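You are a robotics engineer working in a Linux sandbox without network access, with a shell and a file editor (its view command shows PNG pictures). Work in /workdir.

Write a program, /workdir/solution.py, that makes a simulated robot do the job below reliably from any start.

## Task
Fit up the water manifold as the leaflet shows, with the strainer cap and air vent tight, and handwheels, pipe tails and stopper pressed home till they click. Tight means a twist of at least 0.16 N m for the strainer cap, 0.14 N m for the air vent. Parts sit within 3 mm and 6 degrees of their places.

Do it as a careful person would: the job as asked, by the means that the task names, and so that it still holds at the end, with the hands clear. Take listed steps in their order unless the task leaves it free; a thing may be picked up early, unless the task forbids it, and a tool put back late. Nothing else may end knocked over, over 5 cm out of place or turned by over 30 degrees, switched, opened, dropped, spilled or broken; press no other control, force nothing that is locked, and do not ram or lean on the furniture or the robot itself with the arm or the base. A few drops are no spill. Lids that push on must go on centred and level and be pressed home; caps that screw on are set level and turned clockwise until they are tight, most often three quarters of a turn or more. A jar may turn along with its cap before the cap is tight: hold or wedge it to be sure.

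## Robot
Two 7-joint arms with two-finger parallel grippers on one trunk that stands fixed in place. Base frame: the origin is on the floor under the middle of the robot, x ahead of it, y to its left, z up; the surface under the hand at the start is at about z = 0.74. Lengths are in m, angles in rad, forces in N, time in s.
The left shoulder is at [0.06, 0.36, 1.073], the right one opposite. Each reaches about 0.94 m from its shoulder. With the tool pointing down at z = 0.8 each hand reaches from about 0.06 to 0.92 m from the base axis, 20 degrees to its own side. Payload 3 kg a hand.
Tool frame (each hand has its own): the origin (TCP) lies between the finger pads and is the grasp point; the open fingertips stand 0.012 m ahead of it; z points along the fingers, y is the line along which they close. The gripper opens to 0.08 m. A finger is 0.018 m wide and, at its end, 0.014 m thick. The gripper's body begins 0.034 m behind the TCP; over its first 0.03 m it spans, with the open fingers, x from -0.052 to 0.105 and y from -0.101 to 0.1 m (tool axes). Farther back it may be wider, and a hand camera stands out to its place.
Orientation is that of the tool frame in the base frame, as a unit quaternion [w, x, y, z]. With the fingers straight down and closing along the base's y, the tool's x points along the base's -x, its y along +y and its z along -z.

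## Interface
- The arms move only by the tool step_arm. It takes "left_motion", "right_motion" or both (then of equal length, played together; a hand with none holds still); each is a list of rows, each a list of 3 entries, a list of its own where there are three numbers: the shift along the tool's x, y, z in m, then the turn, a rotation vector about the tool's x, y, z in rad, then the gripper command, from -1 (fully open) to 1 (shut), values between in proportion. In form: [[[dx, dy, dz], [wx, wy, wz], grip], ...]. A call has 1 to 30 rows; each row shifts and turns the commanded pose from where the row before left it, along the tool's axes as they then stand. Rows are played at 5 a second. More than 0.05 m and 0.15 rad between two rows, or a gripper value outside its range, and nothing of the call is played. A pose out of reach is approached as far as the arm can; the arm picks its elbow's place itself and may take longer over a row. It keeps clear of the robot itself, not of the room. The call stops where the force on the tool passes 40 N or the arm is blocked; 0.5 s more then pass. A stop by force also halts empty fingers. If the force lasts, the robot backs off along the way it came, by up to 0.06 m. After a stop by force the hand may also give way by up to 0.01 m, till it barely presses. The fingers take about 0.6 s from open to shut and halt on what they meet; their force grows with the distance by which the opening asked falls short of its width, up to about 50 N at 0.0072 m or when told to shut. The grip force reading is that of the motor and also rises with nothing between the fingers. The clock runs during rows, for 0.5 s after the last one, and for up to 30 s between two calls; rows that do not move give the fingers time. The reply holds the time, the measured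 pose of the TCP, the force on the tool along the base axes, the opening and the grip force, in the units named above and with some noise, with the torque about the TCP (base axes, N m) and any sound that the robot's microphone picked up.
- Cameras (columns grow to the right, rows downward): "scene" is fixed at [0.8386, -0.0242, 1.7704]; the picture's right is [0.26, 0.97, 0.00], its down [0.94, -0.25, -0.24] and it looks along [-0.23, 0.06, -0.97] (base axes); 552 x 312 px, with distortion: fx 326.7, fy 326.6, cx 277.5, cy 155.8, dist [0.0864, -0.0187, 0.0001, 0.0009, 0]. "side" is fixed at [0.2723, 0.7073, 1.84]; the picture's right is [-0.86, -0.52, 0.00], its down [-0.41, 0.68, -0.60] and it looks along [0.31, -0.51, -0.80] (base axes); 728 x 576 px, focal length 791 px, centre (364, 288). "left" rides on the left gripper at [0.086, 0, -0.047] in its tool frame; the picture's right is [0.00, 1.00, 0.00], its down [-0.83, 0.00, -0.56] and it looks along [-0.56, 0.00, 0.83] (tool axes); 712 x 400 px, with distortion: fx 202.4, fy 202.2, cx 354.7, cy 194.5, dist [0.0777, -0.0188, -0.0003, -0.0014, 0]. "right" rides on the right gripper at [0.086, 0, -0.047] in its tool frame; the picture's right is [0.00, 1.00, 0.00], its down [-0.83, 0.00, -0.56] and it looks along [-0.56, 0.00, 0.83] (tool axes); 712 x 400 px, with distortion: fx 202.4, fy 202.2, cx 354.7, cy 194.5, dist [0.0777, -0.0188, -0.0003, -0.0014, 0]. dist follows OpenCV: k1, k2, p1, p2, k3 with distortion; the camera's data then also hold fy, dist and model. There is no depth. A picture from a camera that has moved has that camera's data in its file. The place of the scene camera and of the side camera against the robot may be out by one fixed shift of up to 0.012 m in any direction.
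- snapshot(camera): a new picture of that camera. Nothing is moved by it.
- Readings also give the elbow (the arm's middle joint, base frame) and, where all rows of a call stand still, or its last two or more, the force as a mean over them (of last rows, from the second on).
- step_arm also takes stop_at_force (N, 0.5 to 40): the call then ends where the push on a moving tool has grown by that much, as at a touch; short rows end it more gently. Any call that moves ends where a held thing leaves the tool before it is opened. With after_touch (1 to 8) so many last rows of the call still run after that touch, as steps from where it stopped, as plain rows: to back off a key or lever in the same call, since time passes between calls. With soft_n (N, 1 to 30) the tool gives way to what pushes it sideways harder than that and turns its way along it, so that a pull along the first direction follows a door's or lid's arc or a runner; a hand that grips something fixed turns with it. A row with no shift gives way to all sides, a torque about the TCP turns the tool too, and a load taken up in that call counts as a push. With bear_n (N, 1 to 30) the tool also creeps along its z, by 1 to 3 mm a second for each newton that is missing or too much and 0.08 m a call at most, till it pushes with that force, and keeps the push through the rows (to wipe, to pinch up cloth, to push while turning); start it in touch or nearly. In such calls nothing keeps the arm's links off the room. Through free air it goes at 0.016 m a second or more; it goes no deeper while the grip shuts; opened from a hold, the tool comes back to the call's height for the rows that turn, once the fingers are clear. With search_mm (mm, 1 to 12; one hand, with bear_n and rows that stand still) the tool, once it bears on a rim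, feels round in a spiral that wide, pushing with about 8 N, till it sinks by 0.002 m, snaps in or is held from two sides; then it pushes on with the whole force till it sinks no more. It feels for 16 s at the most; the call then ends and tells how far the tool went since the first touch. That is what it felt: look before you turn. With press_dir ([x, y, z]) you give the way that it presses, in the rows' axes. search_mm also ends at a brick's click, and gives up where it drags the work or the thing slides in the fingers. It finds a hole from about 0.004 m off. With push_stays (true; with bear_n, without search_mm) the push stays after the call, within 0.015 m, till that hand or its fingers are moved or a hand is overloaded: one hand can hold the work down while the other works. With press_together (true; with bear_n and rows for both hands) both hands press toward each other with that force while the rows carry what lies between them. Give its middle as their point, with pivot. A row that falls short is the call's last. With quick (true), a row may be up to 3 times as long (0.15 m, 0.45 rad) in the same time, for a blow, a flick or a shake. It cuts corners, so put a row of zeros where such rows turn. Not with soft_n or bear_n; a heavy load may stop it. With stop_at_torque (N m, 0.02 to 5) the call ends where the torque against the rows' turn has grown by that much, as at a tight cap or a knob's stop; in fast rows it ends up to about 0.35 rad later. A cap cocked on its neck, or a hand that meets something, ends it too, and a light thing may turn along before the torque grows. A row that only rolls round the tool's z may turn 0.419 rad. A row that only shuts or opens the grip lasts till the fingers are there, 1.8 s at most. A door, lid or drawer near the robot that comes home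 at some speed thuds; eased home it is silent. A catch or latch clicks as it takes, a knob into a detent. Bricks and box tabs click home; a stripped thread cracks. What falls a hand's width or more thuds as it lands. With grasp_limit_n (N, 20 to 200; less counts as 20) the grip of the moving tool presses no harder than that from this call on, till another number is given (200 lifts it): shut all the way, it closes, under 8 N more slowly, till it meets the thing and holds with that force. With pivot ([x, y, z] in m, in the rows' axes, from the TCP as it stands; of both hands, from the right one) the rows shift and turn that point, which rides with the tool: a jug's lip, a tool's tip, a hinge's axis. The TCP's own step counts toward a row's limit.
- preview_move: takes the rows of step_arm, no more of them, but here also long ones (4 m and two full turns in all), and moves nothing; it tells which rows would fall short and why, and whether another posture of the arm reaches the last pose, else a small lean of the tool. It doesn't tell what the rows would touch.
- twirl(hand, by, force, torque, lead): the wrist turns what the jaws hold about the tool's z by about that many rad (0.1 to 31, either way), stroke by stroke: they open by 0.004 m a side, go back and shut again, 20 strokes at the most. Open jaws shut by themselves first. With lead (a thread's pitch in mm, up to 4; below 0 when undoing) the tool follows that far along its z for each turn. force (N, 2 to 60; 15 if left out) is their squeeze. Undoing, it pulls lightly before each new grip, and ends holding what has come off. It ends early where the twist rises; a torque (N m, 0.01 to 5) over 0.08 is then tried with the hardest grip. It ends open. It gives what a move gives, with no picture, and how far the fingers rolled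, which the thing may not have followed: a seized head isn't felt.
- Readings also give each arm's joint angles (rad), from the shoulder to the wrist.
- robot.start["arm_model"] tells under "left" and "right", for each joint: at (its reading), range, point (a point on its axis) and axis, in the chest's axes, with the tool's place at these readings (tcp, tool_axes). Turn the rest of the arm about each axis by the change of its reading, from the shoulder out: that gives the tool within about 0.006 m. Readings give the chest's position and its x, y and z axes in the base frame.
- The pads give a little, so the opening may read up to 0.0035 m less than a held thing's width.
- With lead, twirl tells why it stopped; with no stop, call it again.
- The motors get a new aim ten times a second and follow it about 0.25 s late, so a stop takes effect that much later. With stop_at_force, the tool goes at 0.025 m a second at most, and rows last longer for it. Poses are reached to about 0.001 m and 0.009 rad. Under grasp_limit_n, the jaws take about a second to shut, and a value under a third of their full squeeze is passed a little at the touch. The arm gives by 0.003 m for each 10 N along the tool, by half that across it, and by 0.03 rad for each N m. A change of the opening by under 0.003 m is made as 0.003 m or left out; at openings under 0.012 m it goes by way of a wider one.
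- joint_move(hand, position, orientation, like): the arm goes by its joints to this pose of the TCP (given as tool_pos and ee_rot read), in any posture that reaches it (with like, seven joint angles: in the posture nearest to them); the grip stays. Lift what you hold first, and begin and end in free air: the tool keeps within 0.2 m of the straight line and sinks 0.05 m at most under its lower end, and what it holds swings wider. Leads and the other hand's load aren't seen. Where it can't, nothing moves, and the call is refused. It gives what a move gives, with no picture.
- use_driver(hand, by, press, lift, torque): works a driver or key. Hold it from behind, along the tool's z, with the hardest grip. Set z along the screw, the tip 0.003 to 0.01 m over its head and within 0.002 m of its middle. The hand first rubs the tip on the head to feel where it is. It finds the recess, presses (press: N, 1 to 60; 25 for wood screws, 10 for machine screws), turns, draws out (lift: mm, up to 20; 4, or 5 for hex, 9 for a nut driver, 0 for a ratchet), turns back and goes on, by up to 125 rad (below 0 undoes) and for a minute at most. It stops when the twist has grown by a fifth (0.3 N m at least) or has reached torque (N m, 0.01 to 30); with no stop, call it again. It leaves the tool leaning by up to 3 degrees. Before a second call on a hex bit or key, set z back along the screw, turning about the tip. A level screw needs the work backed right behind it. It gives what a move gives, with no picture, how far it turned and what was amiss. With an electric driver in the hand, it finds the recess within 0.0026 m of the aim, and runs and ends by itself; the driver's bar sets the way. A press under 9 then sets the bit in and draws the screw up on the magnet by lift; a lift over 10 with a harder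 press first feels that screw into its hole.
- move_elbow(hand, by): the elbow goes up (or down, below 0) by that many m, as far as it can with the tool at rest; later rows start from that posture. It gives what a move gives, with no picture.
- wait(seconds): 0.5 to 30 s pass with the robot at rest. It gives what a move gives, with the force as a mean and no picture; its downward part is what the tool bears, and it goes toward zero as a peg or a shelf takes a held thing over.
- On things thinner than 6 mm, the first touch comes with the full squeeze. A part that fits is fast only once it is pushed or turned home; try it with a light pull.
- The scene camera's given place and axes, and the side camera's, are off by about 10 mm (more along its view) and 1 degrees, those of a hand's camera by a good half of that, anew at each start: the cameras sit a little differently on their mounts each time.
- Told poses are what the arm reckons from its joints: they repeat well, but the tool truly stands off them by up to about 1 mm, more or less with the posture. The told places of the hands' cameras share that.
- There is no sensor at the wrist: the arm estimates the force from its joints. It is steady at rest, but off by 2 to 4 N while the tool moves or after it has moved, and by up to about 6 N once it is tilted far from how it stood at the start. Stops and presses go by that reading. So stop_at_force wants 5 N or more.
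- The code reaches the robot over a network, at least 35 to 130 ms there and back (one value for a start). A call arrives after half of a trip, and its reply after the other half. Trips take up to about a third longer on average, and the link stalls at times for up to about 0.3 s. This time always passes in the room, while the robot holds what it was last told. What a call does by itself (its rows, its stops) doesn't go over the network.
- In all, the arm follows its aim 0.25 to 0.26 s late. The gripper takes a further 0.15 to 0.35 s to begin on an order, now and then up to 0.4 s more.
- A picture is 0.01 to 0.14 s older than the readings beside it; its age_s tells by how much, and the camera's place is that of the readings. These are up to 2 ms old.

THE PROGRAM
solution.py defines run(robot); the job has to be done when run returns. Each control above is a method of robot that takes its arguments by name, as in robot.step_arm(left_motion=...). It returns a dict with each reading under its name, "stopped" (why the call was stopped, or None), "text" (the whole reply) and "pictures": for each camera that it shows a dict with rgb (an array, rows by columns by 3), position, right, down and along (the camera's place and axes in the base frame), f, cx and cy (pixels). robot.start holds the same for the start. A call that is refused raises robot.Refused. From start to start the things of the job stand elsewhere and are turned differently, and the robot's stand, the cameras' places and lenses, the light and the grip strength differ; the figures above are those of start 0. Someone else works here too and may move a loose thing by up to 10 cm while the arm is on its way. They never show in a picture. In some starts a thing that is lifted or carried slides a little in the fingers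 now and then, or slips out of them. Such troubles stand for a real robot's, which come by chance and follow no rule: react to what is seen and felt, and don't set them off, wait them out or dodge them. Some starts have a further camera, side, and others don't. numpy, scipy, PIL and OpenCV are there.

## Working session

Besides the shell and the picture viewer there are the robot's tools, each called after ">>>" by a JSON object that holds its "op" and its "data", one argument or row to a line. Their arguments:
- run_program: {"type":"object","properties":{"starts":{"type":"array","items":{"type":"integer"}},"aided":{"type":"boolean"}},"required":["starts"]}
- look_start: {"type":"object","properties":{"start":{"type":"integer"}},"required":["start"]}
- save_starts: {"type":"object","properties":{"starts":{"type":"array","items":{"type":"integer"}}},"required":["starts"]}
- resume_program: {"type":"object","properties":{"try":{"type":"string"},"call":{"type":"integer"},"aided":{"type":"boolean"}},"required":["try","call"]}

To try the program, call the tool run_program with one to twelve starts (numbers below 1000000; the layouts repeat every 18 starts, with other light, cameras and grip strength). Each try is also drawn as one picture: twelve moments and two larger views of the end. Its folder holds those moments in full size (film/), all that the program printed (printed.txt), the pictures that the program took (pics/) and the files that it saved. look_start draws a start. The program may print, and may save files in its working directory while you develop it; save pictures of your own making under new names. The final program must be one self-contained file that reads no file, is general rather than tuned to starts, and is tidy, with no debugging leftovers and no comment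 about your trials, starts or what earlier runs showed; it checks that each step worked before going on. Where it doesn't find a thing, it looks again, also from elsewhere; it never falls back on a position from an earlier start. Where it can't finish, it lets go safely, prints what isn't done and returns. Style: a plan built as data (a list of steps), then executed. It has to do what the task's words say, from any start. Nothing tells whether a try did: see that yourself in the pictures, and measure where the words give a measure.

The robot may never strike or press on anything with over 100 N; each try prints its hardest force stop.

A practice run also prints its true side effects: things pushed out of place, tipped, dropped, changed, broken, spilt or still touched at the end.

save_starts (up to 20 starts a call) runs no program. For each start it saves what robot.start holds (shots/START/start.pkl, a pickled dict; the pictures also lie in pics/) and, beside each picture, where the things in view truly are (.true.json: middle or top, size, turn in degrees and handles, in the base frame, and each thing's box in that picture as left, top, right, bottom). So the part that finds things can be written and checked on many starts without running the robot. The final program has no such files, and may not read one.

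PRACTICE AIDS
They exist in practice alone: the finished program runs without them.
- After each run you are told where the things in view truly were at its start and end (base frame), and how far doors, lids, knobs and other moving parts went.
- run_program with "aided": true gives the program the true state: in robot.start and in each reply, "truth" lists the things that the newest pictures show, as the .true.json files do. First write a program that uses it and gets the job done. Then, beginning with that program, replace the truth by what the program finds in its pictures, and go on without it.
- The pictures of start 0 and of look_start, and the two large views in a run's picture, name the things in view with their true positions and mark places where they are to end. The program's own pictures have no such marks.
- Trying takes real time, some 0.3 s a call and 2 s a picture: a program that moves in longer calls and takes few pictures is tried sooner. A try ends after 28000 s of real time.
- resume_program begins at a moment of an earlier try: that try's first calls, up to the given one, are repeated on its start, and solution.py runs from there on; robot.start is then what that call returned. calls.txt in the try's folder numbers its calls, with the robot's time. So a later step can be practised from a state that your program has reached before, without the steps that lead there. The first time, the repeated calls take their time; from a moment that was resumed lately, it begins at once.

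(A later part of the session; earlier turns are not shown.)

View /workdir/runs/072_start325/film.png

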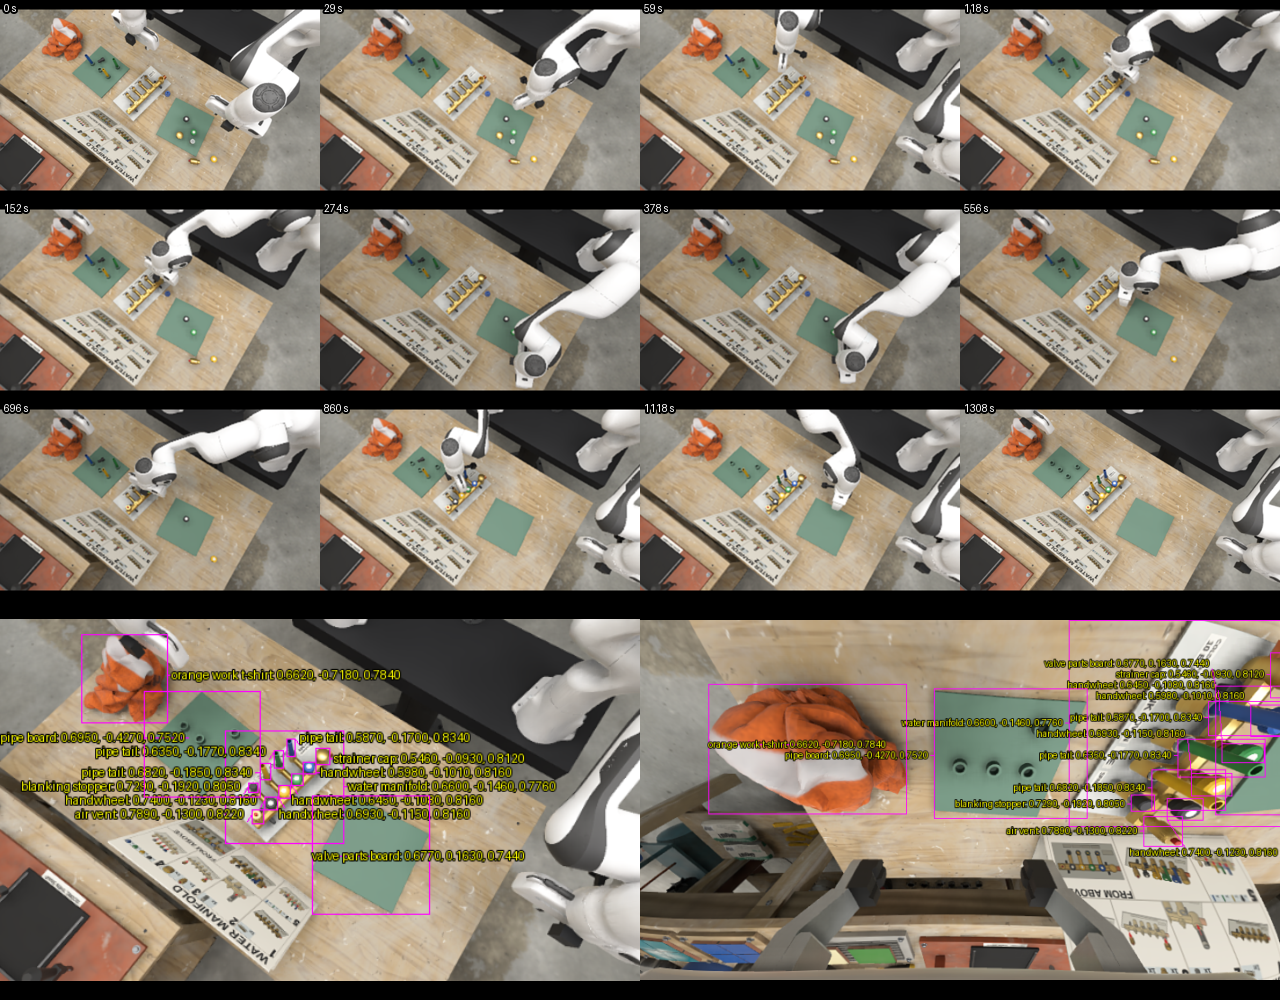

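```bash
cd /workdir && ls runs/072_start325 && head -c 2500 runs/072_start325/calls.txt && echo && cat runs/072_start325/printed.txt && grep -n "torque" solution.py | head -30
```

```text
calls.txt
film
film.png
pics
printed.txt
solution.py
1 2.4 s step_arm
2 3.3 s move_elbow
3 4.1 s step_arm
4 6.0 s step_arm
5 6.1 s snapshot
6 7.9 s step_arm
7 8.0 s snapshot
8 10.7 s step_arm
9 10.8 s snapshot
10 17.4 s step_arm
11 19.0 s step_arm
12 19.1 s snapshot
13 22.5 s step_arm
14 22.6 s snapshot
15 24.6 s step_arm
16 24.6 s snapshot
17 28.8 s step_arm
18 28.9 s snapshot
19 33.1 s step_arm
20 34.0 s move_elbow
21 34.7 s step_arm
22 36.5 s step_arm
23 36.6 s snapshot
24 38.2 s step_arm
25 38.2 s snapshot
26 41.0 s step_arm
27 41.1 s snapshot
28 47.7 s step_arm
29 49.3 s step_arm
30 49.3 s snapshot
31 52.7 s step_arm
32 52.8 s snapshot
33 54.9 s step_arm
34 54.9 s snapshot
35 59.1 s step_arm
36 59.2 s snapshot
37 93.8 s step_arm
38 94.6 s move_elbow
39 95.4 s step_arm
40 98.6 s step_arm
41 98.7 s snapshot
42 104.5 s step_arm
43 106.2 s step_arm
44 108.2 s step_arm
45 109.4 s step_arm
46 110.5 s step_arm
47 115.1 s step_arm
48 115.1 s snapshot
49 117.9 s step_arm
50 119.1 s step_arm
51 122.6 s step_arm
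52 123.8 s step_arm
53 125.5 s step_arm
54 126.7 s step_arm
55 128.5 s step_arm
56 128.6 s snapshot
57 131.3 s step_arm
58 134.6 s step_arm
59 134.6 s snapshot
60 137.8 s step_arm
61 139.0 s step_arm
62 140.9 s step_arm
63 142.5 s step_arm
64 143.7 s step_arm
65 147.8 s step_arm
66 147.9 s snapshot
67 149.8 s step_arm
68 152.2 s step_arm
69 153.3 s step_arm
70 154.7 s step_arm
71 156.1 s step_arm
72 163.6 s twirl
73 164.6 s step_arm
74 166.4 s step_arm
75 167.3 s step_arm
76 245.5 s twirl
77 246.8 s step_arm
78 248.5 s step_arm
79 249.7 s step_arm
80 250.9 s step_arm
81 251.0 s snapshot
82 252.0 s step_arm
83 255.8 s step_arm
84 255.9 s snapshot
85 259.7 s step_arm
86 259.8 s snapshot
87 264.2 s step_arm
88 265.4 s step_arm
89 267.4 s step_arm
90 268.7 s step_arm
91 270.1 s step_arm
92 271.3 s step_arm
93 273.1 s step_arm
94 274.3 s step_arm
95 275.7 s step_arm
96 279.3 s step_arm
97 279.4 s snapshot
98 281.5 s step_arm
99 281.6 s snapshot
100 284.8 s step_arm
101 284.9 s snapshot
102 291.5 s step_arm
103 293.5 s step_arm
104 293.6 s snapshot
105 297.4 s step_arm
106 297.5 s snapshot
107 299.9 s step_arm
108 300.0 s snapshot
109 304.4 s step_arm
110 304.5 s snapshot
111 309.1 s step_arm
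112 310.0 s move_elbow
113 310.8 s step_arm
114 313.0 s step_arm
115 313.1 s snapshot
116 315.3 s step_arm
117 315.3 s snapshot
118 318.6 s step_arm
119 318.6 s snapshot
120 325.3 s step_arm
121 327.3 s step_arm
122 327.3 s snapshot
123 331.2 s step_arm
124 331.2 s snapshot
125 333.7 s step_arm
126 333.7 s snapshot
127 338.
Setback: the air vent is no longer between the fingers; trying again.
Setback: the stopper is no longer between the fingers; trying again.
Setback: the stopper is no longer between the fingers; trying again.
The manifold is fitted up.
1196:    def twirl(self, by, torque):
1198:        stopped = self.rig.call("twirl", hand=self.hand, by=by, force=20, torque=torque, lead=1.5)["stopped"]
1914:        if "torque" not in (stopped or ""):
```

```bash
cd /workdir && sed -n 1895,1935p solution.py && for d in runs/072_*; do cmp $d/solution.py solution.py; done; cat > tmp/chk072.py <<'E'
import numpy as np
D={
318:([0.684,-0.096],178,[[.803,-.134],[.558,-.127],[.751,-.133],[.703,-.131],[.655,-.13],[.607,-.129],[.753,-.063],[.705,-.061],[.657,-.06],[.609,-.059]]),
319:([0.609,-0.061],4,[[.487,-.034],[.731,-.018],[.539,-.031],[.587,-.027],[.635,-.024],[.682,-.021],[.544,-.101],[.591,-.097],[.639,-.094],[.687,-.091]]),
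320:([0.628,-0.146],-7,[[.513,-.096],[.756,-.126],[.565,-.102],[.612,-.108],[.66,-.114],[.708,-.12],[.556,-.172],[.604,-.178],[.651,-.184],[.699,-.19]]),
321:([0.62,-0.039],160,[[.721,-.112],[.491,-.03],[.672,-.095],[.627,-.079],[.582,-.063],[.537,-.046],[.696,-.029],[.651,-.013],[.605,.003],[.56,.02]]),
322:([0.744,0.002],92,[[.714,-.119],[.703,.126],[.712,-.067],[.71,-.019],[.708,.029],[.705,.077],[.782,-.064],[.78,-.016],[.777,.032],[.775,.08]]),
323:([0.672,0.008],175,[[.789,-.037],[.545,-.016],[.737,-.033],[.689,-.028],[.641,-.024],[.594,-.02],[.743,.037],[.695,.041],[.648,.046],[.6,.05]]),
333:([0.592,-0.026],-16,[[.487,.041],[.722,-.027],[.537,.027],[.583,.013],[.629,0],[.675,-.014],[.517,-.041],[.563,-.054],[.609,-.067],[.656,-.081]]),
328:([0.594,-0.153],-169,[[.719,-.164],[.479,-.212],[.668,-.174],[.621,-.183],[.574,-.193],[.527,-.202],[.654,-.105],[.607,-.115],[.56,-.124],[.513,-.133]]),
334:([0.682,-0.063],-89,[[.715,.057],[.719,-.187],[.716,.005],[.717,-.043],[.718,-.09],[.718,-.138],[.646,.004],[.647,-.044],[.648,-.092],[.648,-.14]]),
324:([0.77,-0.012],98,[[.752,-.135],[.719,.107],[.745,-.084],[.738,-.036],[.732,.011],[.725,.059],[.814,-.074],[.808,-.027],[.801,.021],[.795,.068]]),
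325:([0.66,-0.146],-9,[[.546,-.093],[.789,-.13],[.598,-.101],[.645,-.108],[.693,-.115],[.74,-.123],[.587,-.17],[.635,-.177],[.682,-.185],[.729,-.192]]),
326:([0.567,-0.051],-4,[[.45,-.008],[.694,-.025],[.502,-.011],[.55,-.015],[.597,-.018],[.645,-.021],[.497,-.081],[.545,-.085],[.593,-.088],[.641,-.091]]),
}
L={}
for k,(m,a,P) in D.items():
    a=np.radians(a);R=np.array([[np.cos(a),-np.sin(a)],[np.sin(a),np.cos(a)]])
    L[k]=(np.array(P)-m)@R*1000
M=np.median(list(L.values()),axis=0);print(M.round(1).tolist())
for k,v in L.items(): print(k,np.linalg.norm(v-M,axis=1).max().round(1))
E
python tmp/chk072.py; grep -nE "open\(|np\.load|imread|imwrite|pickle|truth|import " solution.py
```

```text
                return
        if not arm.shift(8 * MM * UP, stride=0.0005, stop_at_force=8):
            if arm.held.unsure:
                arm.hold = arm.held.upended(arm.hold)
            raise Trouble(f"the {arm.held.name} did not click")
        arm.shift(-2 * MM * UP)

    def screw_tight(self, arm, step):
        """Catches the thread with a light grip and push, then turns on, with the fingertips over the spindles, till it is well past tight."""
        part, stopped = arm.held, None
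        arm.rest(4, bear_n=6, press_dir=arm.downward)
        clear = OVER_SPINDLES + step.home - self.depth(arm, step)
        part.pose, arm.held = arm.pose @ arm.hold, None
        arm.twirl(2, 2 * step.twist)
        arm.rest(grasp_limit_n=FULL_GRIP)
        if arm.pose.place[2] < clear:
            arm.lift_off(clear - arm.pose.place[2])
        for _ in range(3):
            stopped = stopped or arm.twirl(31, 2 * step.twist)
        if "torque" not in (stopped or ""):
            raise Trouble(f"the {part.name} did not come tight: {stopped}")

    def draw_near(self, step):
        """Slides the manifold a little toward an arm if neither can reach a screwed seat from straight above."""
        seat = self.scene.manifold @ step.mouth
        toward = min(((arm.shoulder - seat) * [1, 1, 0] for arm in self.arms), key=np.linalg.norm)
        if np.linalg.norm(toward) < 0.792:
            return
        by = unit(toward) * min(np.linalg.norm(toward) - 0.782, 0.04 - np.linalg.norm(self.drawn))
        options = []
        for outlet in OUTLETS:
            handle = Part("outlet", OUTLET, "brass", standing(self.scene.manifold @ (outlet - UP * OUTLET.length)))
            obstacles = self.scene.obstacles()
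            obstacles = obstacles[np.linalg.norm((obstacles - handle.pose.place)[:, :2], axis=1) > OUTLET.radius + 1.5 * MM]
            options += [replace(grip, cost=grip.cost + 5 * np.linalg.norm(outlet - step.mouth))
                        for grip in self.planner.grips(handle, [OUTLET.length], (0, 10, 20), obstacles=obstacles)]
        grip = cheapest(options)
        if not grip:
            raise Trouble("the manifold is out of reach")
        arm, handle = grip.arm, self.scene.manifold.inverse() @ grip.tool
        self.alone(arm)
[[-119.9, 34.7], [124.8, 35.2], [-67.9, 34.8], [-19.9, 35.0], [27.8, 35.1], [75.7, 35.1], [-67.9, -35.1], [-20.0, -34.9], [28.0, -35.0], [76.0, -35.1]]
318 0.9
319 0.8
320 1.2
321 0.8
322 1.6
323 1.1
333 1.1
328 1.0
334 0.6
324 1.2
325 1.0
326 0.7
1:import itertools
2:import math
3:import re
4:from dataclasses import dataclass, replace
5:from functools import cached_property
7:import cv2
8:import numpy as np
9:from scipy.optimize import least_squares
10:from scipy.spatial.transform import Rotation
1176:    def open(self, width):
1633:            arm.open(0.08)
1722:        arm.open(grip.opening)
1743:        arm.open(0)
1749:        arm.open(0.08)
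1764:        arm.open(grip.opening)
1779:        taker.open(width + 0.016)
1784:            taker.open(width + 0.016)
1788:        giver.open(giver.width + 0.014)
1816:                arm.open(0.08)
1879:            grip.arm.open(0.08)
1936:        arm.open(grip.opening)
1946:        arm.open(grip.opening)
1980:        arm.open(grip.opening)
1983:        arm.open(0.08)
2021:                arm.open(arm.opening + 0.008)
```

View /workdir/runs/072_start323/film.png

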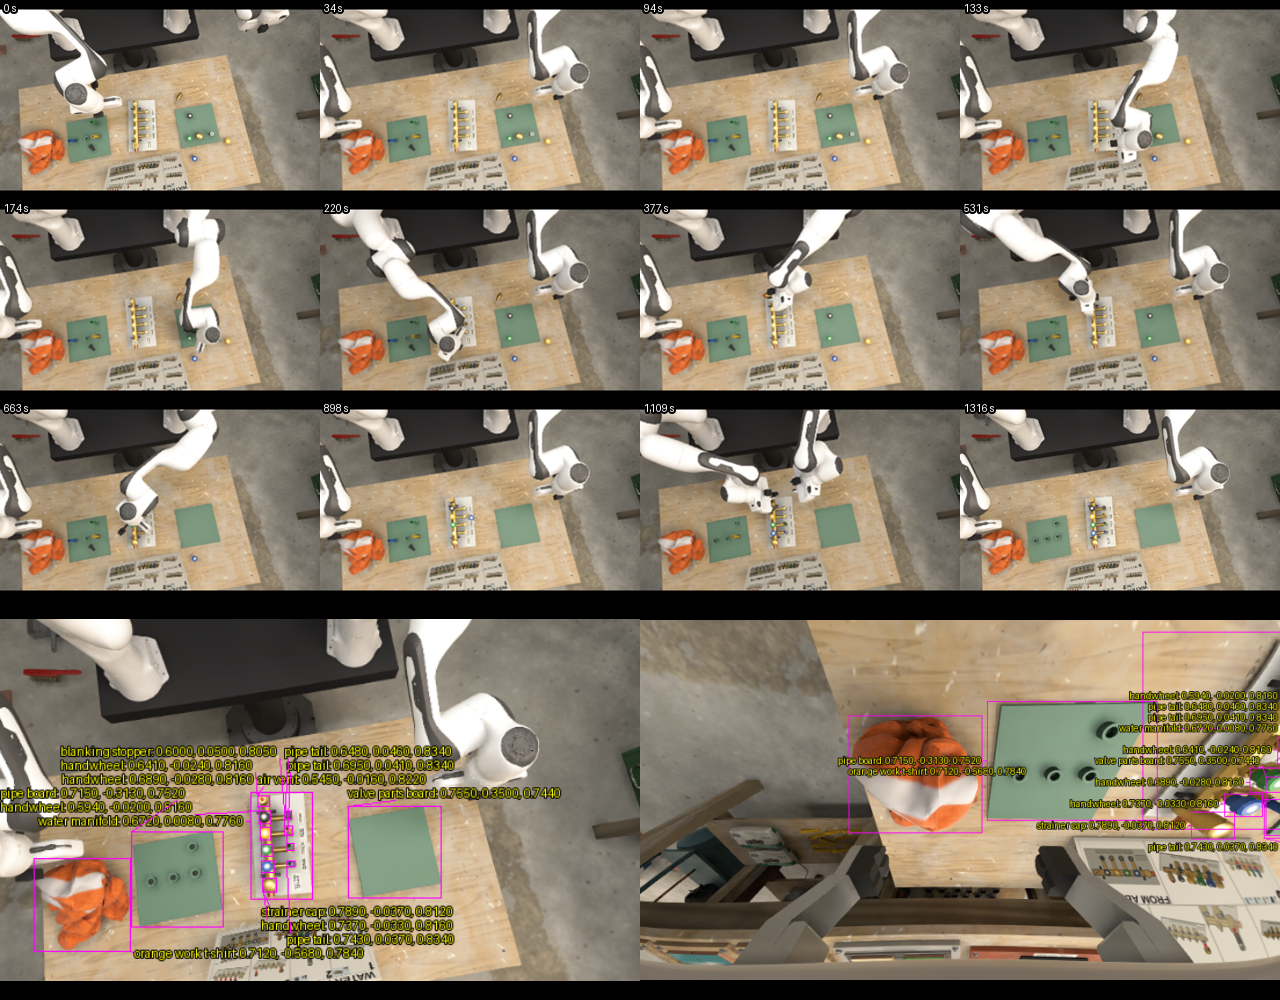

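```bash
cd /workdir && sed -n 36,80p runs/072_start320/calls.txt | tr '\n' ';'; echo; ls runs/072_start320/pics | grep png | head -60 | tr '\n' ' '
```

```text
36 89.0 s step_arm;37 89.9 s move_elbow;38 90.7 s step_arm;39 93.8 s step_arm;40 93.9 s snapshot;41 100.2 s step_arm;42 101.5 s step_arm;43 103.5 s step_arm;44 104.6 s step_arm;45 105.8 s step_arm;46 109.8 s step_arm;47 109.8 s snapshot;48 112.5 s step_arm;49 113.7 s step_arm;50 117.5 s step_arm;51 118.7 s step_arm;52 120.5 s step_arm;53 121.6 s step_arm;54 123.3 s step_arm;55 123.3 s snapshot;56 126.4 s step_arm;57 129.6 s step_arm;58 129.7 s snapshot;59 133.1 s step_arm;60 134.3 s step_arm;61 136.2 s step_arm;62 137.9 s step_arm;63 139.1 s step_arm;64 143.3 s step_arm;65 143.4 s snapshot;66 145.2 s step_arm;67 147.6 s step_arm;68 148.8 s step_arm;69 150.0 s step_arm;70 151.4 s step_arm;71 158.9 s twirl;72 159.8 s step_arm;73 161.6 s step_arm;74 162.5 s step_arm;75 238.0 s twirl;76 239.2 s step_arm;77 241.0 s step_arm;78 242.2 s step_arm;79 243.3 s step_arm;80 243.4 s snapshot;
000_left.png 000_right.png 000_scene.png 000_side.png 006_left.png 008_left.png 010_left.png 013_left.png 015_left.png 018_left.png 020_left.png 026_right.png 028_right.png 031_right.png 035_right.png 038_right.png 040_right.png 043_right.png 049_left.png 058_left.png 068_left.png 072_left.png 081_left.png 099_left.png 102_left.png 105_left.png 113_left.png 121_left.png 123_left.png 143_right.png 149_right.png 157_right.png 172_right.png 177_left.png 186_left.png 197_left.png 200_left.png 208_left.png 218_left.png 221_left.png 229_left.png 241_left.png 244_left.png 255_left.png 257_left.png 259_left.png 262_left.png 265_left.png 267_left.png 269_left.png 274_right.png 276_right.png 278_right.png 281_right.png 283_right.png 286_right.png 288_right.png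 294_left.png 301_left.png 308_left.png 
```

```bash
cd /workdir && python -c "
import cv2,numpy as np
ims=[cv2.imread(f'runs/072_start320/pics/{n}_left.png') for n in ('058','068','081','099')]
cv2.imwrite('tmp/s320.png',np.vstack([np.hstack(ims[:2]),np.hstack(ims[2:])]))"
```

```text
(no output)
```

View /workdir/tmp/s320.png

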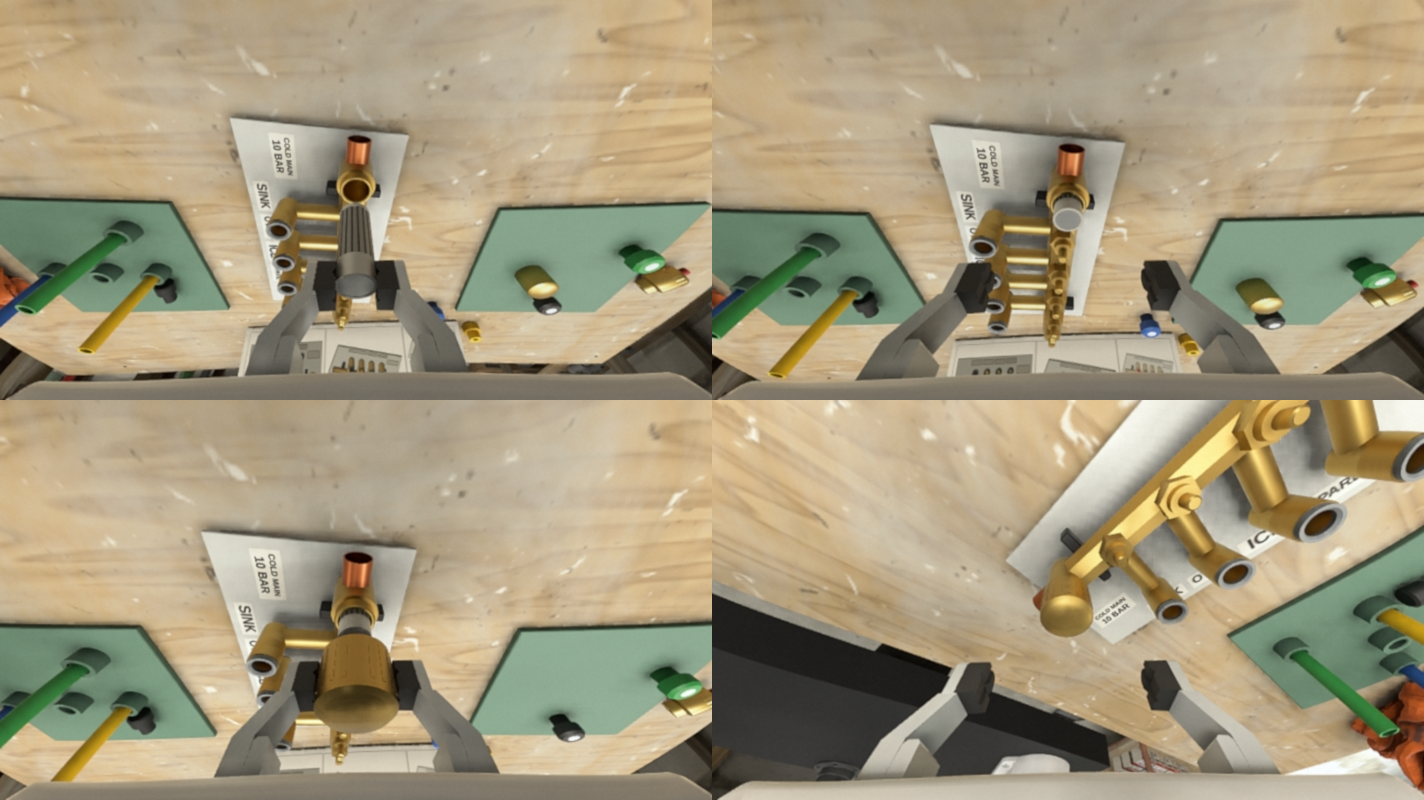

